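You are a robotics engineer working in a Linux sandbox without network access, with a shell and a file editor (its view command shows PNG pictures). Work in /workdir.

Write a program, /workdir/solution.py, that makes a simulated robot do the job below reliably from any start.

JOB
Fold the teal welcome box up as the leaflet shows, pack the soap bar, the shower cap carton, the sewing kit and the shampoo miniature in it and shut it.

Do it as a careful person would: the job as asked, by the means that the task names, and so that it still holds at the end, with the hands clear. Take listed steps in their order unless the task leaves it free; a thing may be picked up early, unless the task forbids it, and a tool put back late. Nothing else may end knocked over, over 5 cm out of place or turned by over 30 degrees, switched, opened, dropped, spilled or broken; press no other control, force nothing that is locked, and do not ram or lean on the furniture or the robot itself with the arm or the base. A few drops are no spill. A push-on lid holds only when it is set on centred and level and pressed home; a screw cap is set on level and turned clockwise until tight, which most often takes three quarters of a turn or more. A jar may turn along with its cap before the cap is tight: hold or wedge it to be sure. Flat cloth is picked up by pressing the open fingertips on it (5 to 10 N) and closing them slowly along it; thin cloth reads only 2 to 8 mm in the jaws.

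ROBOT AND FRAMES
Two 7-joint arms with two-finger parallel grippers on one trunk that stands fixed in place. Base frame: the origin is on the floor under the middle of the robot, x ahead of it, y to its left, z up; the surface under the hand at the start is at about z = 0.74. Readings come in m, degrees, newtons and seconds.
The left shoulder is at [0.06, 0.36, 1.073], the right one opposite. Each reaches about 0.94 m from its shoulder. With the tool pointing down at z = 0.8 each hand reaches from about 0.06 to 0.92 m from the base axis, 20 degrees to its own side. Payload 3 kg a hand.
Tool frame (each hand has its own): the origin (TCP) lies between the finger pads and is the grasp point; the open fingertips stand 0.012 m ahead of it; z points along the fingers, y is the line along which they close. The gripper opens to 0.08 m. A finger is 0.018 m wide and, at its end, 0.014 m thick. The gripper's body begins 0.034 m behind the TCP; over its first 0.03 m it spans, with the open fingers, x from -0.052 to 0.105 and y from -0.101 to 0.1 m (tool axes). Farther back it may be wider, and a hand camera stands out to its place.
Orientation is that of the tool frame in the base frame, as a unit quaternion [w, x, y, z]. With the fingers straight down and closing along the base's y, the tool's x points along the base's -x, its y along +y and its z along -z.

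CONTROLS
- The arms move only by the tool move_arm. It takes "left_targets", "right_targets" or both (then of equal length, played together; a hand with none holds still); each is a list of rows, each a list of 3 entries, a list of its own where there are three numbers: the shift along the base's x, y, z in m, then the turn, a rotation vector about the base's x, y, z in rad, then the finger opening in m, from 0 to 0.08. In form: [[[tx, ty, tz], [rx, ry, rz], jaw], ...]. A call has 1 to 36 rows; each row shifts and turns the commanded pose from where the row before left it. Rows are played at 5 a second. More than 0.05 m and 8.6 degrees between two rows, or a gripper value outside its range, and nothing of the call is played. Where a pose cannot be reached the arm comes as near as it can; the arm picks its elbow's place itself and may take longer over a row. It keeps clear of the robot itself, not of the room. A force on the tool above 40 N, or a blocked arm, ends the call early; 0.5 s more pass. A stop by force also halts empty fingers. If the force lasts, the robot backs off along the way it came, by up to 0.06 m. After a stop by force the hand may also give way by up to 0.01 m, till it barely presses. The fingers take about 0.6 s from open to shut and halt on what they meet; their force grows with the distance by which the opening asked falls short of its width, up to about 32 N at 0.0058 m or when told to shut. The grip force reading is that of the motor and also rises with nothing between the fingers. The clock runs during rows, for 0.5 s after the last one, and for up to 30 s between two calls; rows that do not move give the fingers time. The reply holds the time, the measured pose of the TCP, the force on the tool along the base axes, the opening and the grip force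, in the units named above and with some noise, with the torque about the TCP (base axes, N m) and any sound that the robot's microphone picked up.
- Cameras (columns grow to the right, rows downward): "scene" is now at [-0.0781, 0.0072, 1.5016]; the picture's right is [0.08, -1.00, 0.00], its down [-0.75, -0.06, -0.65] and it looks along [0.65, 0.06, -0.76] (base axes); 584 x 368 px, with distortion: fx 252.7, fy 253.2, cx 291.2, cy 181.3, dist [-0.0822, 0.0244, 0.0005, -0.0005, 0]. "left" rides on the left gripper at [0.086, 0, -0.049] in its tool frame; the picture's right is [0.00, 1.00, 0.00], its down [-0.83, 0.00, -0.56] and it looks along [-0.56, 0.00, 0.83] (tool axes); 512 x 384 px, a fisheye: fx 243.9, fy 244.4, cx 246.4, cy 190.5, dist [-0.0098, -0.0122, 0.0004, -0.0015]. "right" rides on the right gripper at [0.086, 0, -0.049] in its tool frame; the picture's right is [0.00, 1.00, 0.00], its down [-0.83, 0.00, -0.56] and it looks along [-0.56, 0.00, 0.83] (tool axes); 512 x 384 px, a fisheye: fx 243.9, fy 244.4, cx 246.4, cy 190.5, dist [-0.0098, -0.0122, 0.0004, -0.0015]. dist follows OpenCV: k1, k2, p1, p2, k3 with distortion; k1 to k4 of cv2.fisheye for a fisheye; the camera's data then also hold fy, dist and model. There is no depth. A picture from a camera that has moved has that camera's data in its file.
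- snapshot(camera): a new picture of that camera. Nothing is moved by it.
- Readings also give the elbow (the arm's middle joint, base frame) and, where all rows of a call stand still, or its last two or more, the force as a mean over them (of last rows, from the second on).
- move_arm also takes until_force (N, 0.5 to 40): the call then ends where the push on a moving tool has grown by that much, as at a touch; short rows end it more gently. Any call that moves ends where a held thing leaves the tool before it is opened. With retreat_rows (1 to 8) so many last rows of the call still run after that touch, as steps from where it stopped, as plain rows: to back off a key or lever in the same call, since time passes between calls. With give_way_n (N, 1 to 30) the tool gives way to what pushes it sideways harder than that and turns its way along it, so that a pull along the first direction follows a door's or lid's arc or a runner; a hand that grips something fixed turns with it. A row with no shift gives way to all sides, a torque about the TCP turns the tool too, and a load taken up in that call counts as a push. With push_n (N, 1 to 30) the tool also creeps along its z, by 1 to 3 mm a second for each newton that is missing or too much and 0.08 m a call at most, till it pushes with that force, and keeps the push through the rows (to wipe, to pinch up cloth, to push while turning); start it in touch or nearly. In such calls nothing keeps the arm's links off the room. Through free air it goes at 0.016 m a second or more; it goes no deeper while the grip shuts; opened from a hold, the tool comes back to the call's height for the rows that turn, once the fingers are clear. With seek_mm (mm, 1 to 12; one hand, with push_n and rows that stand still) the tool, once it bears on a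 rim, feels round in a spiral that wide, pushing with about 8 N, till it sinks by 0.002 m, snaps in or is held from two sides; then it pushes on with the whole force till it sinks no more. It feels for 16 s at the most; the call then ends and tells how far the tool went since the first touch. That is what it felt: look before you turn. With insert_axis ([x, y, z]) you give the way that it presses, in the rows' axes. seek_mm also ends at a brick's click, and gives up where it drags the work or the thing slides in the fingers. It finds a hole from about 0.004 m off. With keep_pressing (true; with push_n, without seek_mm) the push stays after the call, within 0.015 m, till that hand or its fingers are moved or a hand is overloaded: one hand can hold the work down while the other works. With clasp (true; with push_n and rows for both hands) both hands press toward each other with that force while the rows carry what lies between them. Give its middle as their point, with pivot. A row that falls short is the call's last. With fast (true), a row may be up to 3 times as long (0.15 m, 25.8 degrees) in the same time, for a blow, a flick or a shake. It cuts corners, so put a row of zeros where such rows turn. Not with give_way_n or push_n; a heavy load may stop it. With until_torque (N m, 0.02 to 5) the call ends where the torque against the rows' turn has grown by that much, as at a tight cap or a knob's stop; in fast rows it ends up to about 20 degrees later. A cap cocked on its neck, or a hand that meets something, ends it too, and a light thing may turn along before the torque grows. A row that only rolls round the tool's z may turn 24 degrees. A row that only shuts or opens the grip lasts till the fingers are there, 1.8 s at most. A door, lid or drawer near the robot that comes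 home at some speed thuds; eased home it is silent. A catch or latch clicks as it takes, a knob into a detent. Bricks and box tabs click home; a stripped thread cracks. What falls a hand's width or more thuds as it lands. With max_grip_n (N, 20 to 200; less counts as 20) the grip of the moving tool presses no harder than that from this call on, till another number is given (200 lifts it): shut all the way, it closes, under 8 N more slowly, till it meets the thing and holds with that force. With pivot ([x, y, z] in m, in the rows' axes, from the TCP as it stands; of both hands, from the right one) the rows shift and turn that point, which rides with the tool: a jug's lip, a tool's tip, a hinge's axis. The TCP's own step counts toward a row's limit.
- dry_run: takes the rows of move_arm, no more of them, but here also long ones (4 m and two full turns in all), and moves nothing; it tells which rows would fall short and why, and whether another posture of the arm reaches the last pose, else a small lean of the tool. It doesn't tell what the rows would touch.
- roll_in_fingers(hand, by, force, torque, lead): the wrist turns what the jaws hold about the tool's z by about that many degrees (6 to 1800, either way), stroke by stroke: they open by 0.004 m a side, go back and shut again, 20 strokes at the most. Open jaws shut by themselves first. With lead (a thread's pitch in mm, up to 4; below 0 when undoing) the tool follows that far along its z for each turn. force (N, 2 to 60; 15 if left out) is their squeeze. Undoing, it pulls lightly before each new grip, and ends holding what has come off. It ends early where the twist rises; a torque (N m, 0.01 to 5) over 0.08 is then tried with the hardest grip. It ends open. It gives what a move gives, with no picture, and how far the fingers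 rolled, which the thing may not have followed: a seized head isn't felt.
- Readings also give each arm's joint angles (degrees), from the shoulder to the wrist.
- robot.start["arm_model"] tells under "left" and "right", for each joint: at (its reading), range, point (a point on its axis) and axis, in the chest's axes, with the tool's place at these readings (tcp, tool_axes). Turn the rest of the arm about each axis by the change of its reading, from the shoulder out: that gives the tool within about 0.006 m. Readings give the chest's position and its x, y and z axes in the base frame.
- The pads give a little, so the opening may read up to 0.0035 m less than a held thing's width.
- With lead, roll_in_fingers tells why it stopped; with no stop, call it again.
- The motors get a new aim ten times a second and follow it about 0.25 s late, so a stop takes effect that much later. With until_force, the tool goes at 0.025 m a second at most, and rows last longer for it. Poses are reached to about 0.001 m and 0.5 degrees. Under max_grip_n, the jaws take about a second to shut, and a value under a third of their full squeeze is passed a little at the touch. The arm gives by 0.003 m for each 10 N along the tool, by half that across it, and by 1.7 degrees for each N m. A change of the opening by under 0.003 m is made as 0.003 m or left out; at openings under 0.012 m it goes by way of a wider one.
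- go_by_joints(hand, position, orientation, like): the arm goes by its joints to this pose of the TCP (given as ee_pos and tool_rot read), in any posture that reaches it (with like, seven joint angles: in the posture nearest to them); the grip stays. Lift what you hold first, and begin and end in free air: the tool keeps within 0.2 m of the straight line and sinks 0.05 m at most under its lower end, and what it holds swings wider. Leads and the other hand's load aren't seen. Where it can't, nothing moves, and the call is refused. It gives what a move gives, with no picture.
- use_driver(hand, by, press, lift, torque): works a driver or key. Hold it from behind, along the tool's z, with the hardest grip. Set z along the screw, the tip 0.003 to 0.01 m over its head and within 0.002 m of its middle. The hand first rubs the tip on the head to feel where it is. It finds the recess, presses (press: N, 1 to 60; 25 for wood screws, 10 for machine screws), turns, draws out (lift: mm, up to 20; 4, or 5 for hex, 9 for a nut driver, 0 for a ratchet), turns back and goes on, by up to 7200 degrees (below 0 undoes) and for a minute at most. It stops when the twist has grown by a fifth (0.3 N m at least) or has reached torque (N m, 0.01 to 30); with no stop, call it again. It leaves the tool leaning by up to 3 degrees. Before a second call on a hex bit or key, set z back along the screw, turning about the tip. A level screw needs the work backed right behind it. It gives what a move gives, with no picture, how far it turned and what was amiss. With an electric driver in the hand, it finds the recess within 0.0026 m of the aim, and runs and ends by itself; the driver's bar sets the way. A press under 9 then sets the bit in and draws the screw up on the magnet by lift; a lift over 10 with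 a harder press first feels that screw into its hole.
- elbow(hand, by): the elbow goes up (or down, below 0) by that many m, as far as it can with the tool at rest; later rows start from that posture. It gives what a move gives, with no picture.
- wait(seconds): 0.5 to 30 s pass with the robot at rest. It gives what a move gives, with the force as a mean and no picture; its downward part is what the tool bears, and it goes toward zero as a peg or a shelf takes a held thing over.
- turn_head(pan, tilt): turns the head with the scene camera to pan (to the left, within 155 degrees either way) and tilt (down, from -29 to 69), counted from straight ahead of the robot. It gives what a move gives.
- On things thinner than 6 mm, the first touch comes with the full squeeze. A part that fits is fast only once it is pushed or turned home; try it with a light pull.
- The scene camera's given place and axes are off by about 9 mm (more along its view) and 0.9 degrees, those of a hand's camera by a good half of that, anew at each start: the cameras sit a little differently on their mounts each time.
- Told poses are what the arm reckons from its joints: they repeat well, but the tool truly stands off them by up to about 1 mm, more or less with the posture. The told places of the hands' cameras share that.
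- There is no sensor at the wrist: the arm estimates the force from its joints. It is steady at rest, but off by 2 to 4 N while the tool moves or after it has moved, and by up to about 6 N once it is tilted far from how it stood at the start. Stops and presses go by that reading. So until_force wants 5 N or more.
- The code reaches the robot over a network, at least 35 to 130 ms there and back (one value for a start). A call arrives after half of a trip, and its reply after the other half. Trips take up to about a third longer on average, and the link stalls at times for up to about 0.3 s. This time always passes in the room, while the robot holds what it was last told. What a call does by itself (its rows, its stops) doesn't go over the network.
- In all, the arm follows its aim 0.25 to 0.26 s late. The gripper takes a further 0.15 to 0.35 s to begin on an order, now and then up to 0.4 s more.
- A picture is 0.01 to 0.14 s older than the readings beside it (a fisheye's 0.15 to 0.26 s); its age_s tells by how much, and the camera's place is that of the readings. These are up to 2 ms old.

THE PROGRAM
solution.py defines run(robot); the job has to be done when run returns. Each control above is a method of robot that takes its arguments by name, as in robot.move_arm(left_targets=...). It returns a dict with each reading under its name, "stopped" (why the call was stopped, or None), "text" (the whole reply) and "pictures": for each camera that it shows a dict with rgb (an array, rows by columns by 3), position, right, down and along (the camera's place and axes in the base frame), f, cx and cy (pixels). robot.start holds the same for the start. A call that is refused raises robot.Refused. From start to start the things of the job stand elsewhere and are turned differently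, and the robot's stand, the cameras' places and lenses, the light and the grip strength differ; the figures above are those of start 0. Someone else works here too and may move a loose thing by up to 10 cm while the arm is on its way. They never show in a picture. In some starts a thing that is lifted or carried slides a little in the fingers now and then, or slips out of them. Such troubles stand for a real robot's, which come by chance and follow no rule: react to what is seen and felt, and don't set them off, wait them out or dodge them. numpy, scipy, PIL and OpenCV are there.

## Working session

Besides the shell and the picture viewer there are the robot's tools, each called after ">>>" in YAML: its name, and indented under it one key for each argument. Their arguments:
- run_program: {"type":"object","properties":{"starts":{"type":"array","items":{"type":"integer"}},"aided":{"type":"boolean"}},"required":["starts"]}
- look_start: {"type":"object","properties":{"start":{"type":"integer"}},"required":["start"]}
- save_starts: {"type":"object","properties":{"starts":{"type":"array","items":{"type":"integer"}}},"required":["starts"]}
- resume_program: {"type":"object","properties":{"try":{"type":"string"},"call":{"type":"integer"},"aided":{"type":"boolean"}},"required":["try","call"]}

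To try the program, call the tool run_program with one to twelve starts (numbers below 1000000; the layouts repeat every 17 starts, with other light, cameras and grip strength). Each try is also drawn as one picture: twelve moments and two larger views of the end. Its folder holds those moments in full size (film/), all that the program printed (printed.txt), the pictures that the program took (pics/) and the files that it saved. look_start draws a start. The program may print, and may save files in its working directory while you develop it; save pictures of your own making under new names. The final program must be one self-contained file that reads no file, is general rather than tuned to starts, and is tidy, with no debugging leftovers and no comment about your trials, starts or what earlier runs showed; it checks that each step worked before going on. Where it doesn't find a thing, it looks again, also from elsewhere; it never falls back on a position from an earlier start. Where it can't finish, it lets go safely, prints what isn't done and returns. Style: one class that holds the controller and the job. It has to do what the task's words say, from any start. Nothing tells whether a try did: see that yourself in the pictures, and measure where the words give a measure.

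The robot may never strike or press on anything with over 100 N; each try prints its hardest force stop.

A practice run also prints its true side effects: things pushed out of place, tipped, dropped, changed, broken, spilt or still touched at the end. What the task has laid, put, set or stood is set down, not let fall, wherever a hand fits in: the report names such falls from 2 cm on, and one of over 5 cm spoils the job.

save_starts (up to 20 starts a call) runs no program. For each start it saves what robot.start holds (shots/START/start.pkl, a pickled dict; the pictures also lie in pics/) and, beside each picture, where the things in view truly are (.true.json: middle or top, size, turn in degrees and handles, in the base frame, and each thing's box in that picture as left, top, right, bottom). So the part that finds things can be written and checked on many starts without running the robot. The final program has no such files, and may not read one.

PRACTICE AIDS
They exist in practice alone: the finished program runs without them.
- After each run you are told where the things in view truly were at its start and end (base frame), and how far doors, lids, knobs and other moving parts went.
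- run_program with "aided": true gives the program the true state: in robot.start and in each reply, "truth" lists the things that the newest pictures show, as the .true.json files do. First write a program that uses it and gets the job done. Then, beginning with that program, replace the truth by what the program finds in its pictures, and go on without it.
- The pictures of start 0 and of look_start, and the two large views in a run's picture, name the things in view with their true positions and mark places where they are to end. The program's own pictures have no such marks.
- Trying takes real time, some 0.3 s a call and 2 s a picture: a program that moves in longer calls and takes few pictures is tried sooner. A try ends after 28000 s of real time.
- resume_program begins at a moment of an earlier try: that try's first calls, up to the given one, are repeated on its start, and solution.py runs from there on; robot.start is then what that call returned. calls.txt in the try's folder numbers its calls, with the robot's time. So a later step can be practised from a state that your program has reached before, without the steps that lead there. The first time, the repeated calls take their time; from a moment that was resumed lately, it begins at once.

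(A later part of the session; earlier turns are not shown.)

```bash
cd /workdir && sed -n 1,420p final.py
```

```text
"""Folds the teal welcome box as its leaflet shows, packs the four amenities in it and shuts it.

The box is modelled as hinged panels. Fitting that model to the hand cameras' pictures gives its pose and every fold's angle.
"""
import contextlib
import itertools

import cv2
import numpy as np
from scipy import ndimage
from scipy.spatial.transform import Rotation

HANDS = ('left', 'right')
OTHER = {'left': 'right', 'right': 'left'}
SIGN = {'left': -1, 'right': 1}
TIP = 11.7
FINGER = 14.
HOVER = 130.
SHOULDER = np.array([60., 360])
TEAL, WOOD, TRAY = (-0.62, 0.03), (0.19, -0.26), (0.025, 0)
FLIP = np.diag([1., -1, -1])
WORKPLACE = np.array([540., -190, 200])
MAP_CORNER, MAP_CELLS, CELL = np.array([150., -750]), (190, 280), 5.
GRID = MAP_CORNER + CELL * np.moveaxis(np.indices(MAP_CELLS), 0, -1)
HALF_BLANK = [(0, -148), (45, -148), (90, -146), (125, -109), (136, -89), (138, -30), (138, 30), (136, 103), (125, 141), (125, 188),
              (75, 240), (25, 240)]
# Length, width, colour, and the place in the box with the direction in which the thing is pushed there.
ITEMS = {'soap bar': (54, 37, (0.06, -0.11), (64, 1, 0)),
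         'shower cap carton': (60, 36, (-0.19, 0.16), (-64, 1, 180)),
         'sewing kit': (56, 36, (0.28, 0.06), (0, -19, -90)),
         'shampoo miniature': (53, 31, (-0.22, -0.22), (0, 21, -90))}
ITEM_HEIGHT = 17


def rot(axis, deg):
    return Rotation.from_euler(axis, deg, degrees=True).as_matrix()


def sin(a):
    return np.sin(np.radians(a))


def cos(a):
    return np.cos(np.radians(a))


def ray(a):
    return np.array([cos(a), sin(a)])


def unit(v):
    return np.array(v) / np.linalg.norm(v)


def wrap(a):
    return (a + 180) % 360 - 180


def mirrored(points):
    return list(points) + [(-x, y) for x, y in points[::-1]]


def placed(points, poses):
    """Box-frame points in the table plane, for each of a stack of box poses."""
    x, y = np.transpose(points)
    X, Y, a = np.moveaxis(np.asarray(poses, float), -1, 0)[..., None]
    return np.stack([X + x * cos(a) - y * sin(a), Y + x * sin(a) + y * cos(a)], -1)


def project(pic, points):
    x, y, z = np.moveaxis((points - pic['origin']) @ pic['axes'], -1, 0)
    k = pic['dist']
    if pic['model'] == 'fisheye':
        r = np.hypot(x, y) + 1e-9
        t = np.minimum(np.arctan2(r, z), 1.6)
        scale = t * np.polyval([*k[3::-1], 1], t * t) / r
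        u, v = x * scale, y * scale
    else:
        a, b = x / np.maximum(z, 1), y / np.maximum(z, 1)
        r2 = a * a + b * b
        scale = np.polyval([k[4], k[1], k[0], 1], np.minimum(r2, 2.5))
        u = a * scale + 2 * k[2] * a * b + k[3] * (r2 + 2 * a * a)
        v = b * scale + 2 * k[3] * a * b + k[2] * (r2 + 2 * b * b)
    return np.stack([pic['f'] * u + pic['cx'], pic['fy'] * v + pic['cy']], -1)


def sample(image, pixels):
    return cv2.remap(image, pixels.astype(np.float32), None, cv2.INTER_LINEAR)


def mounted(pic, error):
    """The picture with its camera shifted and turned by the error of its mount."""
    turn = Rotation.from_rotvec(error[3:], degrees=True).as_matrix()
    return dict(pic, origin=pic['origin'] + pic['axes'] @ error[:3], axes=pic['axes'] @ turn)


def filled(shape, outlines):
    mask = np.zeros(shape, np.uint8)
    for outline in outlines:
        cv2.fillPoly(mask, [np.int32(outline * 16)], 1, shift=4)
    return mask


def coverage(weights, outlines):
    """The sum of a picture's weights within the outlines."""
    mask = filled(weights.shape, outlines)
    return cv2.mean(weights, mask)[0] * cv2.countNonZero(mask)


@contextlib.contextmanager
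def reported(name):
    """Prints a trouble with the named thing and goes on."""
    try:
        yield
    except RuntimeError as trouble:
        print('The %s: %s.' % (name, trouble))


def climb(score, x, steps, rounds=4):
    """A pattern search for the highest score, whose steps are halved each round."""
    best = score(x)
    for scale in 0.5 ** np.arange(rounds):
        before = None
        while best != before:
            before = best
            for step in np.r_[steps, np.negative(steps)] * scale:
                while (value := score(x + step)) > best:
                    x, best = x + step, value
    return x, best


def cut_out():
    """For each panel of the blank: its parent, a point of its crease, the direction away from that, and its outline."""
    tab = [(71, -145.7), (71, -148.5), (36, -148.5), (36, -145.7)]
    panels = {'base': (None, (0, 0), 0, mirrored([(96.5, -59.2), (96.5, 59.1)])),
              'front wall': ('base', (0, -59.2), -90, mirrored([(97.5, -59.2), (97.5, -100.2)])),
              'wall top': ('front wall', (0, -100.2), -90, mirrored([(93, -100.2), (93, -107.1)])),
              'inner wall': ('wall top', (0, -107.1), -90, mirrored([(93, -107.1), (90.4, -145.7), *tab])),
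              'back wall': ('base', (0, 59.1), 90, mirrored([(96.5, 59.1), (96.5, 100)])),
              'lid': ('back wall', (0, 100), 90, mirrored([(93, 100), (93, 208.4)])),
              'lid flap': ('lid', (0, 208.4), 90, mirrored([(87, 208.4), (75, 240.8)]))}
    wing = [(92.5, 107.3), (100, 109.3), (105, 112.8), (111.5, 119.6), (118, 129.6), (124.7, 142), (124.7, 188.8), (92.5, 201.8)]
    for side, s in SIGN.items():
        for name, parent, crease, az, outline in (
                (' side', 'base', (96.5, 0), 90 - 90 * s, [(96.5, -56), (137.7, -56), (137.7, 56), (96.5, 56)]),
                (' front ear', side + ' side', (0, -56), -90, [(100.3, -56), (100.3, -109), (125.5, -109), (135.5, -89), (135.5, -56)]),
                (' back ear', side + ' side', (0, 56), 90, [(100.3, 56), (100.3, 103.6), (125.5, 103.6), (135, 83.6), (135, 56)]),
                (' lid wing', 'lid', (92.5, 165), 90 - 90 * s, wing)):
            panels[side + name] = parent, np.multiply(crease, (s, 1)), az, np.multiply(outline, (s, 1))
    return panels


def scans(names):
    """Groups of panels whose angles are sought together, each with the angles to try. An overbent side has its ears bent back."""
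    pairs = list(itertools.product(range(0, 97, 6), repeat=2))
    if 'inner wall' in names:
        return [(names, [(a, b, c) for a, b in pairs for c in ((20, 40, 60) if b > 45 else (0,))] + [(90, 76, 104)])]
    if 'front wall' in names or 'back wall' in names:
        return [(names, pairs)]
    return [([name, name.replace('side', 'front ear'), name.replace('side', 'back ear')],
             [(a, ear, ear) for a in range(0, 101, 3) for ear in (0, -12, -24, -36) if a > 70 or not ear]) if name.endswith('side')
            else ([name], np.arange(-48 * ('ear' in name), 113, 3)[:, None]) for name in names]


PANELS = cut_out()
NAMES = list(PANELS)


class Job:
    """Lengths are in mm, angles in degrees. The box frame has x along the walls' length and y toward the lid."""

    def __init__(self, robot):
        self.robot = robot
        self.last = robot.start
        self.table = 740.4
        self.p, self.R = {}, {}
        self.jaw = {h: float(np.clip(self.width(h), 0, 80)) for h in HANDS}
        self.sync()
        self.box, self.front_spin, self.clicks, self.doubted = None, 90, 0, np.inf
        self.angle = dict.fromkeys(NAMES, 0.)
        self.aims = itertools.cycle((-57.3, -59.5, -55))
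        self.seen, self.maps, self.white, self.mount = {}, {}, {}, {}
        self.trace_blank()

    # ---- readings

    def pos(self, h):
        return np.array(self.last[h + '_ee_pos']) * 1000

    def ori(self, h):
        w, x, y, z = self.last[h + '_tool_rot']
        return Rotation.from_quat([x, y, z, w]).as_matrix()

    def force(self, h):
        return np.array(self.last[h + '_ft_force'])

    def width(self, h):
        return self.last[h + '_grip_width'] * 1000

    def squeeze(self, h):
        return self.last[h + '_grasp_force']

    def sync(self):
        for h in HANDS:
            self.p[h], self.R[h] = self.pos(h), self.ori(h)

    # ---- motion

    def play(self, tracks, step=30., turn=8., **options):
        """Plays {hand: [(position, rotation, jaw), ...]}, where None keeps a value, and tells whether it got to the end."""
        rows = {h: [] for h in tracks}
        now = {h: (self.p[h], self.R[h], self.jaw[h]) for h in tracks}
        for i in range(max(map(len, tracks.values()))):
            legs, n = {}, 1
            for h, track in tracks.items():
                goal = track[min(i, len(track) - 1)]
                goal = tuple(a if a is not None else b for a, b in zip(goal, now[h]))
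                d = goal[0] - now[h][0]
                w = Rotation.from_matrix(goal[1] @ now[h][1].T).as_rotvec()
                legs[h], now[h] = (d, w, goal[2]), goal
                n = max(n, int(np.ceil(max(np.linalg.norm(d) / step, np.degrees(np.linalg.norm(w)) / turn) - 1e-6)))
            for h, (d, w, jaw) in legs.items():
                rows[h] += [[(d / n / 1000).tolist(), (w / n).tolist(), float(jaw) / 1000]] * n
        for i in range(0, len(next(iter(rows.values()))), 36):
            self.last = self.robot.move_arm(**{h + '_targets': r[i:i + 36] for h, r in rows.items()}, **options)
            self.clicks += self.last['text'].count('click')
            done = not self.last['stopped'] and 'out of reach' not in self.last['text']
            if not done:
                break
        for h in tracks:
            self.p[h], self.R[h], self.jaw[h] = now[h]
        if not done:
            self.sync()
        return done

    def follow(self, h, track, **options):
        if not self.play({h: track}, **options) or np.linalg.norm(self.pos(h) - self.p[h]) > 20:
            raise RuntimeError('the %s hand was stopped' % h)

    def shift(self, h, d, **options):
        return self.play({h: [(self.p[h] + np.array(d, float), None, None)]}, **options)

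    def grip(self, h, jaw, **options):
        self.play({h: [(None, None, jaw)]}, **options)

    def loosen(self, h):
        if self.squeeze(h) > 2 and self.width(h) > 1:
            self.grip(h, min(self.width(h) + 14, 80))

    def wait(self, seconds):
        self.last = self.robot.wait(seconds=seconds)

    def arm(self, h, q):
        """Tool positions, rotations and Jacobians (m, rad) for a stack of postures."""
        model, start = self.robot.start['arm_model'][h], self.robot.start
        R, t = np.tile(np.eye(3), (len(q), 1, 1)), np.tile(start['chest position'], (len(q), 1))
        axes, points = [], []
        for i in range(7):
            axes.append(R @ unit(model['axis'][i]))
            points.append(R @ model['point'][i] + t)
            turn = Rotation.from_rotvec(axes[i] * np.radians(q[:, i:i + 1] - model['at'][i])).as_matrix()
            R, t = turn @ R, np.einsum('nij,nj->ni', turn, t - points[i]) + points[i]
        p = R @ model['tcp'] + t
        J = np.stack([np.c_[np.cross(a, p - o), 0.3 * a] for a, o in zip(axes, points)], 2)
        return p, R @ np.transpose(model['tool_axes']), J

    def solve(self, h, q, p, R, rounds, free=np.ones(7)):
        for _ in range(rounds):
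            at, M, J = self.arm(h, q)
            J = J * free
            miss = np.c_[p / 1000 - at, 0.3 * Rotation.from_matrix(R @ M.transpose(0, 2, 1)).as_rotvec()]
            step = np.einsum('nij,ni->nj', J, np.linalg.solve(J @ J.transpose(0, 2, 1) + 2e-4 * np.eye(6), miss[..., None])[..., 0])
            q = q + np.degrees(step) / np.maximum(1, 3 * np.abs(step).max(1, keepdims=True))
        return q, np.linalg.norm(miss, axis=1) * 1000

    def posture(self, h, poses):
        """The joint angles at the first pose from which the arm follows all poses with the most room, and that room."""
        side = -SIGN[h]
        low, high = np.transpose(self.robot.start['arm_model'][h]['range'])
        p, R = poses[0][:2]
        bearing = np.degrees(np.arctan2(p[1] - side * SHOULDER[1], p[0] - SHOULDER[0]))
        out = np.arange(-20., 61, 10)
        roll = wrap(side * (np.degrees(np.arctan2(R[1, 0], R[0, 0])) - bearing) - 135) - 45
        q = np.array([[-side * bearing - o, 35, o, 120, o, 40, roll] for o in out])
        q, _ = self.solve(h, q, p, R, 14, np.arange(7) > 0)
        q[:, 6] = wrap(q[:, 6] + 45) - 45
        first, room = q, np.full(len(q), 30.)
        for goal, M in (pose[:2] for pose in poses):
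            w = Rotation.from_matrix(M @ R.T).as_rotvec()
            n = int(max(np.linalg.norm(goal - p) / 60, np.linalg.norm(w) / 0.3)) + 1
            for k in np.arange(1, n + 1) / n:
                q, miss = self.solve(h, q, p + (goal - p) * k, Rotation.from_rotvec(w * k).as_matrix() @ R, 4)
                room = np.min([room, (q - low).min(1), (high - q).min(1), 20 + 0.4 * q[:, 5], 130 - abs(q[:, 4]), q[:, 3] - 25, 30 - 10 * miss], 0)
            p, R = goal, M
        best = np.argmax(room - 0.1 * abs(out - 10))
        return first[best], room[best]

    def above(self, pose):
        return np.r_[pose[0][:2], max(pose[0][2], self.table + HOVER)], pose[1]

    def room(self, h, poses):
        return self.posture(h, [self.above(poses[0]), *poses])[1]

    def hover(self, h, *poses):
        """Up and across to above the first pose, in a posture that suits all of them."""
        (above, R), jaw = self.above(poses[0]), poses[0][2]
        joints = self.posture(h, [(above, R), *poses])[0]
        self.loosen(h)
        self.shift(h, [0, 0, max(0, self.table + HOVER - self.p[h][2])], max_grip_n=200)
        x, y, z, w = Rotation.from_matrix(R).as_quat()
        try:
            self.last = self.robot.go_by_joints(hand=h, position=(above / 1000).tolist(), orientation=[w, x, y, z], like=joints.tolist())
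        except self.robot.Refused as why:
            raise RuntimeError(why)
        self.p[h], self.R[h] = above, R
        if self.last['stopped']:
            self.sync()
            raise RuntimeError('the %s hand was stopped on its way' % h)
        if jaw is not None and abs(jaw - self.jaw[h]) > 1:
            self.grip(h, jaw)

    def travel(self, h, *poses):
        self.hover(h, *poses)
        self.follow(h, poses[:1], step=20)

    def park(self, h):
        home = np.array([450., -SIGN[h] * 510, self.table + 240])
        if np.linalg.norm(self.pos(h) - home) > 10:
            self.hover(h, (home, rot('z', -SIGN[h] * 100) @ FLIP, 80))

    # ---- box frame

    def world(self, x, y, z):
        return np.r_[self.box[:2], self.table] + rot('z', self.box[2]) @ np.array([x, y, z], float)

    def local(self, p):
        return rot('z', self.box[2]).T @ (p - np.r_[self.box[:2], self.table])

    def at(self, xyz, az, lean=0., spin=0., inward=0., jaw=None):
        """Fingers down with the hand's top leaning toward az, where spin 0 has the camera. The point of the fingertips' plane that lies
        `inward` of the tool's axis, away from az, comes to xyz."""
        leaning = rot('z', self.box[2] + az) @ rot('y', lean)
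        return self.world(*xyz) - leaning @ [-inward, 0, -TIP], leaning @ rot('z', spin) @ FLIP, jaw

    # ---- seeing

    def trace_blank(self):
        """Points along all panels' outlines with their outward normals, and a raster of which panel lies where."""
        self.raster = np.full((600, 600), -1, np.int32)
        rows = []
        for k, (_, _, _, outline) in enumerate(PANELS.values()):
            outline = np.array(outline, float)
            cv2.fillPoly(self.raster, [np.int32((outline[:, ::-1] + 300) * 16)], k, shift=4)
            way = np.sign(cv2.contourArea(np.float32(outline), True))
            for a, b in zip(outline, np.roll(outline, -1, 0)):
                n = int(np.ceil(np.linalg.norm(b - a) / 5))
                rows += [(*(a + (b - a) * (i + 0.5) / n), 0, *(way * unit(b - a)[::-1] * [1, -1]), 0, k) for i in range(n)]
        self.rim, self.normal, owner = np.hsplit(np.array(rows), [3, 6])
        self.owner = np.int32(owner[:, 0])
        neighbour = self.panel_at(self.rim + 2 * self.normal)
        self.cut, self.crease = neighbour < 0, np.maximum(neighbour, self.owner)
        self.rim += 1.2 * self.normal * ~self.cut[:, None]

    def panel_at(self, points):
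        cells = np.int32(np.clip(points[..., :2] + 300.5, 0, 599))
        return self.raster[cells[..., 0], cells[..., 1]]

    def frames(self, x):
        """Each panel's rotation and shift from the flat blank to the base frame; x holds the box's pose and then the panels' angles."""
        turns = Rotation.from_rotvec([np.r_[ray(az - 90), 0] * a for (_, _, az, _), a in zip(PANELS.values(), x[3:])], degrees=True).as_matrix()
        R, t = {None: rot('z', x[2])}, {None: np.r_[x[:2], self.table + 1.5]}
        for (name, (parent, crease, _, _)), turn in zip(PANELS.items(), turns):
            R[name] = R[parent] @ turn
            t[name] = t[parent] + (R[parent] - R[name])[:, :2] @ crease
        return np.array([R[name] for name in NAMES]), np.array([t[name] for name in NAMES])

    def edges(self, x, pic):
        """The rim points where the picture should turn from teal to something else: their panels, their places on these, their
        pixels and the direction of that turn."""
        R, t = self.frames(x)
        eye = np.einsum('kij,ki->kj', R, pic['origin'] - t)
        sight = eye[self.owner] - self.rim
        open_cut = self.cut & ((sight * self.normal).sum(1) > 0.25 * np.linalg.norm(sight, axis=1))
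        near, far = np.flatnonzero(self.cut | (x[3 + self.crease] > 45) & (sight[:, 2] < 0)), np.flatnonzero(open_cut)
        k = np.r_[near, far]
        face = np.sign(np.r_[sight[near, 2:], -sight[far, 2:]]) * [0, 0, 1.5]
        owner, spots = self.owner[k], self.rim[k] + face + 0.5 * open_cut[k, None] * self.normal[k]
        points, along, outward = (np.einsum('nij,nj->ni', R[owner], v) + t[owner] for v in (
            spots, spots + np.cross(self.normal[k], [0, 0, 1]), spots + np.where(open_cut[k, None], -face, self.normal[k])))
        ends = np.einsum('kij,nki->nkj', R, points[:, None] - t) - eye
        reach = -eye[:, 2] / ends[..., 2]
        hit = self.panel_at(eye + reach[..., None] * ends) == np.arange(len(NAMES))
        hidden = (hit & (reach > 0) & (reach < 0.985) & (owner[:, None] != np.arange(len(NAMES)))).any(1)
        pixels = project(pic, points)
        across = (project(pic, along) - pixels)[:, ::-1] * [1, -1]
        across *= np.sign((across * (project(pic, outward) - pixels)).sum(1, keepdims=True))
        keep = ~hidden & (np.linalg.norm(across, axis=1) > 0.2) & (sample(pic['valid'], pixels[None])[0] > 0.99)
        return owner[keep], spots[keep], pixels[keep], across[keep]

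    def contrast(self, image, pixels, across, offsets):
        """How much the image falls off across the edges, at these offsets from them."""
        across = across / np.linalg.norm(across, axis=1, keepdims=True)
        points = pixels[:, None] + across[:, None] * np.array(offsets)[:, None]
        return sum(side * sample(image, points + (across[:, ::-1] * [k, -k] - 1.2 * side * across)[:, None])
                   for side in (1, -1) for k in (-2, 0, 2)) / 3

    def silhouette(self, x, pic):
        R, t = self.frames(x)
        points = np.einsum('nij,nj->ni', R[self.owner], self.rim) + t[self.owner]
        return np.split(project(pic, points), np.flatnonzero(np.diff(self.owner)) + 1)

    def overlap(self, x, pics):
        return sum(coverage(pic['teal'], self.silhouette(x, pic)) for pic in pics)

    def likeness(self, x, pics):
        total = self.overlap(x, pics)
        for pic in pics:
            _, _, pixels, across = self.edges(x, pic)
            if len(pixels):
                total += 3 * np.clip(self.contrast(pic['teal'], pixels, across, [-1.5, 0, 1.5]).max(1), 0, 0.8) @ np.linalg.norm(across, axis=1)
```

```bash
cd /workdir && sed -n 420,860p final.py
```

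```text
                total += 3 * np.clip(self.contrast(pic['teal'], pixels, across, [-1.5, 0, 1.5]).max(1), 0, 0.8) @ np.linalg.norm(across, axis=1)
        return total

    def adjust(self, h, x, pics, spread):
        """Least squares on the edges for the box's pose, the panels' angles and the camera's mount; also counts the edge points found."""
        x = prior = np.r_[x, self.mount.get(h, np.zeros(6))]
        known = np.diag(1. / np.square([*spread, *([0.4] * 3 + [0.08] * 3 if h in self.mount else [2.5, 2.5, 5.5] + [0.14] * 3)]))
        for span in (8, 6, 5, 4, 3, 3, 2.5, 2.5):
            offsets = np.arange(-span, span + 0.1, 0.25)
            A, b, found = known.copy(), known @ (prior - x), []
            nudged = [x, *(x + 0.01 * np.eye(len(x)))]
            frames = [self.frames(y) for y in nudged]
            for pic in pics:
                owner, spots, pixels, across = self.edges(x, mounted(pic, x[-6:]))
                if not len(pixels):
                    continue
                contrast, fine = (self.contrast(pic[kind], pixels, across, offsets) for kind in ('teal', 'dye'))
                best = np.argmax(contrast * np.exp(-0.5 * (offsets / span) ** 2), 1)
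                near = abs(offsets - offsets[best, None]) < 2.1
                peak = np.maximum(fine - 0.6 * (fine * near).max(1, keepdims=True), 1e-6) * near
                miss = peak @ offsets / peak.sum(1)
                strength = np.clip(contrast[np.arange(len(best)), best] - 0.35, 0, 0.6) / 0.6
                weight = strength / (1 + (3 * miss / span) ** 2) / 2.5
                moved = np.array([project(mounted(pic, y[-6:]), np.einsum('nij,nj->ni', R[owner], spots) + t[owner])
                                  for y, (R, t) in zip(nudged, frames)])
                J = np.einsum('kni,ni->nk', moved[1:] - moved[0], across / np.linalg.norm(across, axis=1, keepdims=True)) / 0.01
                A, b = A + J.T * weight @ J, b + J.T * weight @ miss
                found.append((strength > 0.3) & (abs(miss) < 1.5))
            x = x + np.linalg.solve(A, b)
        return x[:-6], x[-6:], sum(f.sum() for f in found)

    def misfit(self, x, pic):
        """How many pixels well within the box's silhouette, or next to it, have the wrong colour: their shares of the silhouette."""
        mask = filled(pic['teal'].shape, self.silhouette(x, pic))
        depth = ndimage.distance_transform_edt(mask) - ndimage.distance_transform_edt(1 - mask)
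        inner, outer = (depth > 2) & (depth < 10) & (pic['valid'] > 0), (depth < -2) & (depth > -10) & (pic['valid'] > 0)
        return [(pic['teal'][ring] * sign > 0).sum() / (ring.sum() + 1) for ring, sign in ((inner, -1), (outer, 1))]

    def search(self, pics):
        """The pose of the box that suits the pictures best, wherever it lies on the table."""
        teal = sum(sample(pic['teal'], project(pic, np.dstack([GRID, np.full(MAP_CELLS, self.table)]))) for pic in pics) > 0
        labels, _ = ndimage.label(ndimage.binary_opening(teal, iterations=4))
        sizes = np.bincount(labels.ravel())[1:] * CELL ** 2
        starts = [np.r_[GRID[labels == k + 1].mean(0) - 30 * ray(yaw + 90), yaw, list(self.angle.values())]
                  for k in np.flatnonzero(sizes > 12000) for yaw in range(0, 360, 30)]
        if not starts:
            return None
        steps = np.eye(len(starts[0]))[:3] * [[12], [12], [8]]
        return max((climb(lambda x: self.overlap(x, pics), x, steps, 3) for x in starts), key=lambda found: found[1])[0][:3]

    def fit(self, h, pics, pose, names=()):
        """Finds the box near the pose, with the named panels at any angle; tells whether the pictures bear that out."""
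        if pose is None:
            return False
        seen = [mounted(pic, self.mount.get(h, np.zeros(6))) for pic in pics]

        def slid(x):
            return climb(lambda x: self.overlap(x, seen), x, np.eye(len(x))[:3] * [[8], [8], [4]])[0]

        def folded(x):
            for group, angles in scans(names):
                trials = np.tile(x, (len(angles), 1))
                trials[:, [3 + NAMES.index(name) for name in group]] = angles
                x = max(trials, key=lambda x: self.likeness(x, seen))
            return x

        x = np.r_[pose, list(self.angle.values())]
        x = folded(slid(max(folded(slid(x)), folded(x), key=lambda x: self.likeness(slid(x), seen))))
        spread = [20, 20, 10] + [15 if name in names else 0.01 if name in ('base', 'wall top', 'inner wall') else 2.5 if abs(a) > 3 else 0.3
                                 for name, a in self.angle.items()]
        x, mount, found = self.adjust(h, x, pics, spread)
        misfit = np.mean([self.misfit(x, mounted(pic, mount)) for pic in pics], 0)
        if found < 30 * len(pics) or misfit[0] > 0.5 or misfit[1] > 0.3:
            return False
        self.box, self.angle = x[:3], dict(zip(NAMES, x[3:]))
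        self.mount.setdefault(h, mount)
        return True

    def picture(self, camera):
        return self.develop(camera, self.robot.snapshot(camera=camera)['pictures'][camera])

    def develop(self, camera, pic):
        """Adds the camera's frame, the colours as logarithms of red and blue over green with white at zero, and how teal each pixel is."""
        rgb = np.float32(pic['rgb'])
        colour = np.log((rgb[..., ::2] + 8) / (rgb[..., 1:2] + 8))
        card = (colour[..., 0] < -0.3) & (abs(colour[..., 1]) < 0.2) & (rgb[..., 1] > 70)
        if card.sum() > self.white.get(camera, (0, 300))[1]:
            self.white[camera] = np.median(colour[card], 0) - np.float32(TEAL), card.sum()
        colour -= self.white.get(camera, (0, 0))[0]
        valid = np.float32(ndimage.minimum_filter(ndimage.maximum_filter(rgb.max(2), 5), 15, mode='constant') > 16)
        return dict(pic, origin=np.array(pic['position']) * 1000, axes=np.transpose([pic['right'], pic['down'], pic['along']]),
                    colour=colour, valid=valid, teal=np.clip((-colour[..., 0] - 0.12) / 0.3, -1, 1),
                    dye=(rgb[..., 1] + 8) * (1 - np.exp(colour[..., 0] - WOOD[0])))

    def view(self, h, xy, bearing, away, height=160):
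        """A picture of xy, with the camera at about this bearing and distance from it, or as nearly so as there is room."""
        choices = itertools.product((0, 25, -25, 50, -50, 180, 155, -155, 130, -130), (0, 22, -22, 44, -44), (0, -60, 60, 120))
        for turn, twist, more in sorted(choices, key=lambda c: 50 * abs(sin(c[0])) + abs(c[0]) / 9 + 0.6 * abs(c[1]) + 0.35 * abs(c[2])):
            spot = xy + (away + more) * ray(bearing + turn) - 86 * ray(bearing + turn + twist)
            pose = np.r_[spot, self.table + height], rot('z', bearing + turn + twist) @ FLIP, 80
            if (np.linalg.norm(spot - self.pos(OTHER[h])[:2]) > 250 and self.clearance('tall', spot) > 125 and self.clearance('edge', spot) > -90
                    and self.room(h, [pose]) > 8):
                with contextlib.suppress(RuntimeError):
                    self.hover(h, pose)
                    return self.picture(h)
        raise RuntimeError('the %s camera could not be brought over the work' % h)

    def locate(self, h, *names):
        """Measures the box's pose and the named panels' angles, from across their crease and from along it. A camera's first look
        has more views, which tell how it sits on its mount."""
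        for turn in (0, 45, -45):
            creases = [PANELS[name][1:3] for name in names or ['back wall']]
            xy, bearing = self.world(*np.mean([crease for crease, _ in creases], 0), 0)[:2], self.box[2] + creases[0][1] + turn
            views = [(0, 170, 160), (90, 110, 160)] if h in self.mount else [(0, 170, 160), (120, 110, 230), (240, 130, 170)]
            pics = [self.view(h, xy, bearing + more, away, height + 60 * ('lid' in names)) for more, away, height in views]
            if self.fit(h, pics, self.box, names) or self.fit(h, pics, self.search(pics), names):
                return
        raise RuntimeError('the box was not recognised')

    def patches(self, pic, name):
        """The hulls of the patches that have a thing's colour, for warmer and colder light, and how they stand out from their surroundings."""
        own, colours = ITEMS[name][2], (TEAL, WOOD, TRAY, *(item[2] for item in ITEMS.values()))
        for warmth in (0, 1, 2, -1):
            colour = cv2.blur(pic['colour'], (3, 3)) - warmth * np.float32([0.012, -0.03])
            nearest = np.min([np.linalg.norm(colour - other, axis=2) for other in colours], 0)
            mask = (np.linalg.norm(colour - own, axis=2) <= np.minimum(nearest, 0.22)) & (pic['rgb'].max(2) > 45)
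            labels = ndimage.label(ndimage.binary_opening(mask, np.ones((3, 3))), np.ones((3, 3)))[0]
            for k in 1 + np.flatnonzero(np.bincount(labels.ravel())[1:] > 60):
                hull = cv2.convexHull(np.float32(np.argwhere(labels == k)[:, ::-1]))
                blob = filled(mask.shape, [hull])
                rim = cv2.dilate(blob, None, iterations=4) > cv2.dilate(blob, None, iterations=2)
                if rim.any():
                    yield hull, np.percentile(np.linalg.norm(colour[rim] - np.median(colour[labels == k], 0), axis=1), 30)

    def spot(self, h, pic, name, near):
        """A thing's place, its turn and the height of its underside, or None if the picture does not show it near that point."""
        length, width = ITEMS[name][:2]
        pic = mounted(pic, self.mount[h])
        cells = project(pic, np.dstack([GRID, np.full(MAP_CELLS, self.table + ITEM_HEIGHT)]))
        corners = np.array([(x, y) for x in (-0.5, 0, 0.5) for y in (-0.5, 0, 0.5)]) * [length, width]

        def match(x):
            points = [np.c_[placed(corners, x[:3]), np.full(len(corners), self.table + x[3] + z)] for z in (0, ITEM_HEIGHT)]
            outline = cv2.convexHull(np.float32(project(pic, np.vstack(points))))
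            shared = cv2.intersectConvexConvex(outline, hull)[0]
            return shared / (cv2.contourArea(outline) + cv2.contourArea(hull) - shared) * (-3 < x[3] < 45)

        found, best = None, 0.62
        for hull, contrast in self.patches(pic, name):
            inside = sample(filled(pic['teal'].shape, [hull]), cells) > 0
            if not (0.5 < inside.sum() * CELL ** 2 / (length * width) < 4 and np.linalg.norm(GRID[inside].mean(0) - near) < 200
                    and self.maps['edge'][inside].min() > -25 and self.maps['tall'][inside].mean() > 0 and contrast > 0.04):
                continue
            x = max((np.r_[GRID[inside].mean(0), yaw, 3.5] for yaw in range(0, 180, 15)), key=match)
            sight = pic['origin'] - [*x[:2], self.table + 12]
            steps = np.r_[np.diag([4, 4, 8, 0])[:3], [np.r_[6 * sight[:2] / sight[2], 0, 6]]]
            x, share = climb(match, x, steps, 5)
            if x[3] < 12:
                x, share = climb(match, x + steps[3] * (3.5 - x[3]) / 6, steps[:3] / 2)
            else:
                share -= 0.04
            share -= 0.18 * (contrast < 0.07)
            if share > best:
                found, best = x, share
        return found

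    def seek(self, name):
        """Looks for a thing where it was last, then on the tray, in the box and all over the table; also gives the things around it."""
        tray = GRID.reshape(-1, 2)[np.argmin(np.where(self.maps['tall'] > 0, self.maps['things'], 0))]
        table = GRID[10::40, 20::40][self.maps['edge'][10::40, 20::40] > 0]
        last = self.seen.get(name, tray)
        for k, xy in enumerate([last, last, tray, tray, self.box[:2], *sorted(table, key=lambda xy: np.linalg.norm(xy - last))]):
            h = 'left' if xy[1] > -270 else 'right'
            boxed = np.linalg.norm(xy - self.box[:2]) < 100
            self.park(OTHER[h])
            with contextlib.suppress(RuntimeError):
                pic = self.view(h, xy, 180 + SIGN[h] * (0, 70, -45, 115)[k % 4], 60 if boxed else 120, 160 - 25 * (k % 2))
                item = self.spot(h, pic, name, xy)
                if boxed and not self.fit(h, [pic], self.box):
                    self.locate(h)
                if item is not None:
                    others = {other: self.spot(h, pic, other, xy) for other in ITEMS if other != name}
                    others = {other: pose for other, pose in others.items() if pose is not None}
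                    self.seen.update({thing: pose[:2] for thing, pose in {name: item, **others}.items()})
                    return item, others
        raise RuntimeError('the %s was not found' % name)

    def chart(self, pic, pose):
        """Maps the distances to the table's edge, to whatever lies on it and to what stands at its rim; pic shows the blank at pose."""
        pixels = project(pic, np.dstack([GRID + pose[:2] - self.box[:2], np.full(MAP_CELLS, self.table)]))
        warmth, light = sample(pic['colour'], pixels) @ [1, -1], sample(pic['rgb'], pixels).sum(2)
        gap = CELL * ndimage.distance_transform_edt(1 - filled(MAP_CELLS, [(placed(mirrored(HALF_BLANK), self.box) - MAP_CORNER)[:, ::-1] / CELL]))
        near = (gap > 15) & (gap < 60)
        wood = ndimage.binary_opening((warmth > 0.62 * np.median(warmth[near])) & (light > 0.5 * np.median(light[near])), iterations=3)
        labels = ndimage.label(wood | (gap < 12))[0]
        wood &= labels == labels[gap == 0][0]
        table = filled(MAP_CELLS, [cv2.convexHull(np.int32(np.argwhere(wood)[:, ::-1]))])
        things = ndimage.binary_opening((table > 0) & ~wood & (gap > 12), iterations=5)
        labels = ndimage.label(things)[0]
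        rim = ndimage.binary_dilation(table == 0, iterations=3, border_value=1) & (GRID[..., 0] > pose[0])
        for name, free in (('edge', ndimage.binary_erosion(table, iterations=4)), ('things', ~things),
                           ('tall', ~(things & np.isin(labels, labels[rim])))):
            self.maps[name] = CELL * (ndimage.distance_transform_edt(free) - ndimage.distance_transform_edt(~free))

    def clearance(self, name, points):
        cells = np.clip(np.int32((points - MAP_CORNER) / CELL + 0.5), 0, np.subtract(MAP_CELLS, 1))
        return self.maps[name][cells[..., 0], cells[..., 1]]

    def crowding(self, name, points, poses, margin):
        """How far the worst of the box-frame points falls short of the margin in a map, for each of the box poses."""
        return np.maximum(0, margin - self.clearance(name, placed(points, poses)).min(-1))

    # ---- handling card

    def hold(self, h, xy, az, lean=30, jaw=70, force=26, z=3, push=0):
        """Presses the card on the table with the fingertips' outer edges at xy, and pushes it away from az."""
        def pose(height):
            return self.at((*xy, z + height), az, lean, 0, -8.7, jaw)

        self.travel(h, pose(9))
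        self.play({h: [pose(-4)]}, step=2)
        for _ in range(6):
            miss = self.force(h) - np.r_[push * ray(self.box[2] + az), force]
            if np.linalg.norm(miss) < 4:
                break
            self.shift(h, np.clip(miss * [0.25, 0.25, 0.33], -5, 5), step=2)
            if self.pos(h)[2] < pose(-6)[0][2]:
                raise RuntimeError('the %s hand slid off what it was to hold' % h)

    def release(self, h, height=80):
        self.play({h: [(self.pos(h) + [0, 0, 2], None, None)]}, step=6)
        self.shift(h, [0, 0, height])

    def fold_panel(self, h, hinge, az, length, start, angle, push):
        """One finger pins the card behind the crease while the other's pad takes the panel from start to angle."""
        out = np.r_[ray(az), 0]
        flat = not start
        crease = heel = min(64, (76 if flat else 89 if start < 40 else 82) - length * cos(start))
        overlap = 1.7 if flat else min(length * sin(start) - 2, 11)
        jaw = heel + length - FINGER if flat else 80
        level, bias = 0, np.array([0., 0, -7])

        def brush(r, z):
            return self.at(np.r_[hinge, z + FINGER * sin(4)] + out * r, az, 4, spin, -jaw / 2, jaw)

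        def pose(lean, width, load=1.):
            p, R, _ = self.at(np.r_[hinge, 3 + level] - out * heel, az, lean, spin, width / 2 + FINGER)
            return p + load * bias, R, jaw

        def edge(a, slack=0.):
            """The lean and the opening that hold the panel at a."""
            r, z = crease + length * cos(a) + 1.5 * sin(a), length * sin(a) - (0 if flat else 1.5 + 1.5 * cos(a))
            lean = np.degrees(np.arctan2(z, r) - np.arcsin(overlap / np.hypot(r, z)))
            way = max(a, 90 + lean)
            r, z = r - overlap * cos(way), z - overlap * sin(way)
            return -np.degrees(np.arctan2(z, r)), min(np.hypot(r, z) - FINGER + slack, 80)

        def free(a, slack=0., load=1.):
            lean, width = edge(a, slack)
            return pose(lean, width, load)[:2] + (width,)

        def move(track, gain=0.2):
            self.follow(h, track, step=2, turn=1.5, max_grip_n=20)
            miss = self.force(h) - rot('z', self.box[2]) @ (push * out + [0, 0, 21 if flat else 18])
            bias[:] += np.clip(gain * miss * [0.6, 0.6, 1], -3, 3)

        def dwell(lean, width, load=1.):
            return [pose(lean + d, width, load) for d in (0.1, -0.1, 0.1, 0)]

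        rooms = {}
        for spin in (90, -90):
            rooms[spin] = self.room(h, [pose(edge(a)[0], edge(a)[1]) for a in (start, min(angle, 110))]) - cos(self.box[2] + az + spin)
        spin = max(rooms, key=rooms.get)
        if flat:
            self.travel(h, brush(length + 7, 4), pose(*edge(angle)))
            self.play({h: [brush(length + 7, -2.5)]}, step=2)
            level = self.pos(h)[2] - brush(0, 0)[0][2]
            self.play({h: [brush(length + 7, level + 1), brush(length + 1, level + 0.7), brush(length - 3, level + 0.7)]}, step=2)
            if push < 5:
                self.box[:2] = self.world(*(-3 * out))[:2]
            lean = 1.8
            move([pose(2.5, jaw, 0), pose(lean, jaw)], 0.35)
        else:
            lean = edge(start)[0]
            self.travel(h, pose(lean, jaw, -1), pose(*edge(min(angle, 110))))
            move([pose(lean, jaw)], 0.35)
        if start < 40:
            for _ in range(6):
                move([pose(lean, self.width(h) - 1)], 0.35)
                jaw -= 3.01
                move(dwell(lean, self.width(h) - 1))
                if self.squeeze(h) > (6 if flat else 2):
                    break
            crease += self.width(h) - edge(start)[1] - (0 if flat else 1)
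            top = min(angle, 40)
            angles = start + (top - start) * np.linspace(0, 1, round((top - start) / 4.4) + 1) ** 0.8
            for a0, a in zip(angles, angles[1:]):
                track = []
                if self.squeeze(h) - 2.5 * (edge(a0)[1] - edge(a)[1]) < (5 if flat else 1):
                    jaw -= 3.01
                    track = dwell(*edge(a0))[:3]
                move(track + [pose(*edge(a))])
                if flat and self.squeeze(h) < 1.5:
                    raise RuntimeError('the edge slipped off the pad')
        if flat:
            self.wait(6)
            lean, jaw = edge(angle)[0], self.width(h)
            track = []
            for load in (0.8, 0.5):
                jaw = min(jaw + 3.01, 80)
                track += dwell(lean, jaw, load)
            self.play({h: track + [pose(lean, jaw, -0.5)]}, step=3)
        else:
            for part in np.array_split(np.linspace(max(start, 40), angle, 5 + int(angle - max(start, 40)) // 3)[1:], 4):
                move([free(a) for a in part])
            self.wait(10)
            rest = 0.55 * angle
            back = [free(a) for a in np.linspace(angle, rest, 12)[1:]]
            self.play({h: back + [free(rest, 4, 0.9), free(rest, 8, 0.7), free(rest, 8, 0.5), free(rest, 8, 0)]}, step=5)

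    def set_panel(self, h, name, goal, hinge, az, length, push=8):
        """Works a panel until it stands at the goal by itself; a crease keeps about 0.6 of the angle that it was held at."""
        for tries_left in range(8, -1, -1):
            start = self.angle[name] if length * sin(self.angle[name]) > 3.8 else 0
            if start >= goal - 5:
                return
            if not tries_left:
                raise RuntimeError('the %s does not stay up' % name)
            angle = 38 if not start else 98 if start < 25 and length > 40 else (goal + 4 * (start > 0.8 * goal)) / 0.585
            with reported(name):
                self.fold_panel(h, hinge, az, length, start, angle, push)
            self.locate(h, name)

    def workplace(self, s=0):
        """The pose nearest to the handiest one that leaves room for the work, and for raising side s if that is given."""
        shifts = np.moveaxis(np.mgrid[-40:81:5, -70:41:5, 0:1], 0, -1).reshape(-1, 3)
        poses = WORKPLACE + shifts
        table = mirrored([(96, 59), (96, -59), (146, 165), (9, 262), (9, -168)]) + [(160 * s, 0)]
        low = mirrored(HALF_BLANK + [(20, -180), (160, -80)])
        high = mirrored([(193, 133), (193, 197), (240, 73), (240, -73), (101, 300)])
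        stretch = np.maximum(0, np.linalg.norm(poses[:, :2] - SHOULDER, axis=1) - 760) * (not s)
        cost = (self.crowding('edge', table, poses, 12 if s else 0) ** 2 + self.crowding('things', low, poses, 12) ** 2
                + self.crowding('tall', high, poses, 15) ** 2 + 4 * stretch ** 2 + (0.01 if s else 0.15) * (shifts ** 2).sum(1))
        return poses[np.argmin(cost)]

    def route(self, s, goal):
        """Box poses from here to the goal that keep clear: a slide, a turn about the blank's middle, and a slide."""
        here, there = placed([(0, 45)], [self.box, goal])[:, 0]
        turn = wrap(goal[2] - self.box[2])
        t = np.linspace(0, 1, 21)
        routes = []
        for way in (turn, turn - np.copysign(360, turn)):
            yaw = self.box[2] + way * np.interp(t, [0.2, 0.8], [0, 1])
            for via in there + np.moveaxis(np.mgrid[-120:121:30, -150:121:30], 0, -1).reshape(-1, 2):
                middle = np.transpose([np.interp(t, [0, 0.2, 0.8, 1], [a, b, b, c]) for a, b, c in zip(here, via, there)])
                routes.append(np.c_[middle - 45 * ray(yaw + 90).T, yaw])
        routes = np.array(routes)
        hand = [(197 * s, 32), (197 * s, -32), (96 * s, 115), (96 * s, -115)]
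        cost = (self.crowding('things', mirrored(HALF_BLANK), routes, 25) ** 2 + self.crowding('tall', hand, routes, 25) ** 2
                + 0.1 * self.crowding('edge', [(0, 45)], routes, 120) ** 2).sum(1)
        return routes[np.argmin(cost + np.linalg.norm(np.diff(routes, axis=1), axis=2).sum(1))]

    def astray(self, goal, slack):
        return np.linalg.norm(goal[:2] - self.box[:2]) > slack or abs(wrap(goal[2] - self.box[2])) > 0.4 * slack

    def slide(self, s, goal, slack, *panels):
        """Takes the box by its upright side s and slides it to the goal, with a new grip where the wrist's turn runs out."""
        h, az = 'right', 90 - 90 * s

        def track(spin):
            poses = [(np.r_[placed([(96.5 * s, 0)], pose)[0], self.table + 25 + TIP], rot('z', pose[2] + az + spin) @ FLIP, None) for pose in route]
            return [(poses[0][0] - [0, 0, 3], poses[0][1], None)] + poses + [(poses[-1][0] - [0, 0, 3], poses[-1][1], None)]

        for tries_left in range(5, -1, -1):
            if not self.astray(goal, slack):
                return
            if not tries_left:
                raise RuntimeError('the box could not be brought to a handy place')
            route = self.route(s, goal)
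            while len(route) > 8 and max(self.room(h, track(spin)) for spin in (90, -90)) < 4:
                route = route[:-3]
            poses = max(track(90), track(-90), key=lambda poses: self.room(h, poses))
            self.travel(h, poses[0][:2] + (36,), *poses)
            self.grip(h, 0, max_grip_n=20)
            if 1.2 < self.width(h) < 5 and self.play({h: poses}, step=15, turn=5):
                self.box = route[-1]
            self.grip(h, 36)
            self.locate(h, *panels)

    def put_back(self):
        """Returns a box that has crept away under the work to where both hands reach it well."""
        self.park('left')
        with reported('box'):
            self.slide(1, self.workplace(), 20)
        self.park('right')

    def fold_ear(self, h, s, t, angle):
        """Sweeps an ear round its crease with the shut fingers; s and t are the signs of its x and y."""
        def pose(a, z):
            face = np.clip(a + 25, -10, 120)
            az = np.degrees(np.arctan2(t * sin(face), s * cos(face)))
            return self.at((s * (97.5 - 40 * sin(a)), t * (56 + 40 * cos(a)), z), az, np.interp(a, [0, 90], [8, 15]), 0, 0, 0)

        sweep = [pose(a, np.interp(a, [-10, 70, angle], [9, 16, 7])) for a in np.linspace(-65, angle, 26)]
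        self.travel(h, *sweep[::5])
        self.follow(h, sweep, step=8)
        self.wait(10)
        self.follow(h, [pose(a, 7) for a in np.linspace(angle, 50, 6)[1:]] + [pose(50, 70)], step=12)

    def front(self, q, lean, inward, jaw):
        """A pose at the front wall's middle, jaws across it; q is the distance out from its crease and the height."""
        return self.at((0, -59.2 - q[0], q[1]), -90, lean, self.front_spin, inward, jaw)

    def face(self, wall, bend, s, top=None):
        """The point of the inner wall's outer face at s from its crease, for the front wall's angle and the bend beyond it."""
        top = max(bend / 2, bend - 14) if top is None else top
        return [0, 1.5] + 41 * ray(wall) + 6.9 * ray(wall + top) + s * ray(wall + bend) + 1.5 * ray(wall + bend - 90)

    def break_front(self):
        """With the base held down, a leaning pad lifts the kinked front by its edge, so that the lowest crease gives."""
        wall, bend = self.angle['front wall'], self.angle['wall top'] + self.angle['inner wall']
        overlap = min(45.8 * sin(bend) + 41 * sin(wall) - 2.4, 18)

        def lift(more_wall, more_bend, lean, spent, gap):
            a, b = wall + more_wall, bend + more_bend
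            return self.front(self.face(a, b, 38.9, bend + more_bend / 2) - (overlap - spent) * ray(max(90 - lean, a + b)) + [gap, 0], lean, -20, 40)

        rise = [lift(*row) for row in ((0, 0, 10, 0, 8), (0, 0, 10, 0, -2), (7, 9, 18, 1, -2), (14, 18, 25, 2, -1.5), (25, 18, 25, 2, -1),
                                       (40, 18, 25, 0, 0), (58, 18, 25, -4, 0))]
        self.travel('left', *rise[::3])
        for pose in rise[1:]:
            self.follow('left', [pose], step=4)
        self.wait(6)
        self.follow('left', [lift(40, 14, 25, 0, 0), lift(25, 8, 25, 0, 12)], step=6)

    def raise_front(self):
        """Pushes the front up with the back of a finger, then lays the inner wall over with the fingertips."""
        h = 'left'
        wall, bend = self.angle['front wall'], self.angle['wall top'] + self.angle['inner wall']

        def behind(wall, bend, lean, gap=0):
```

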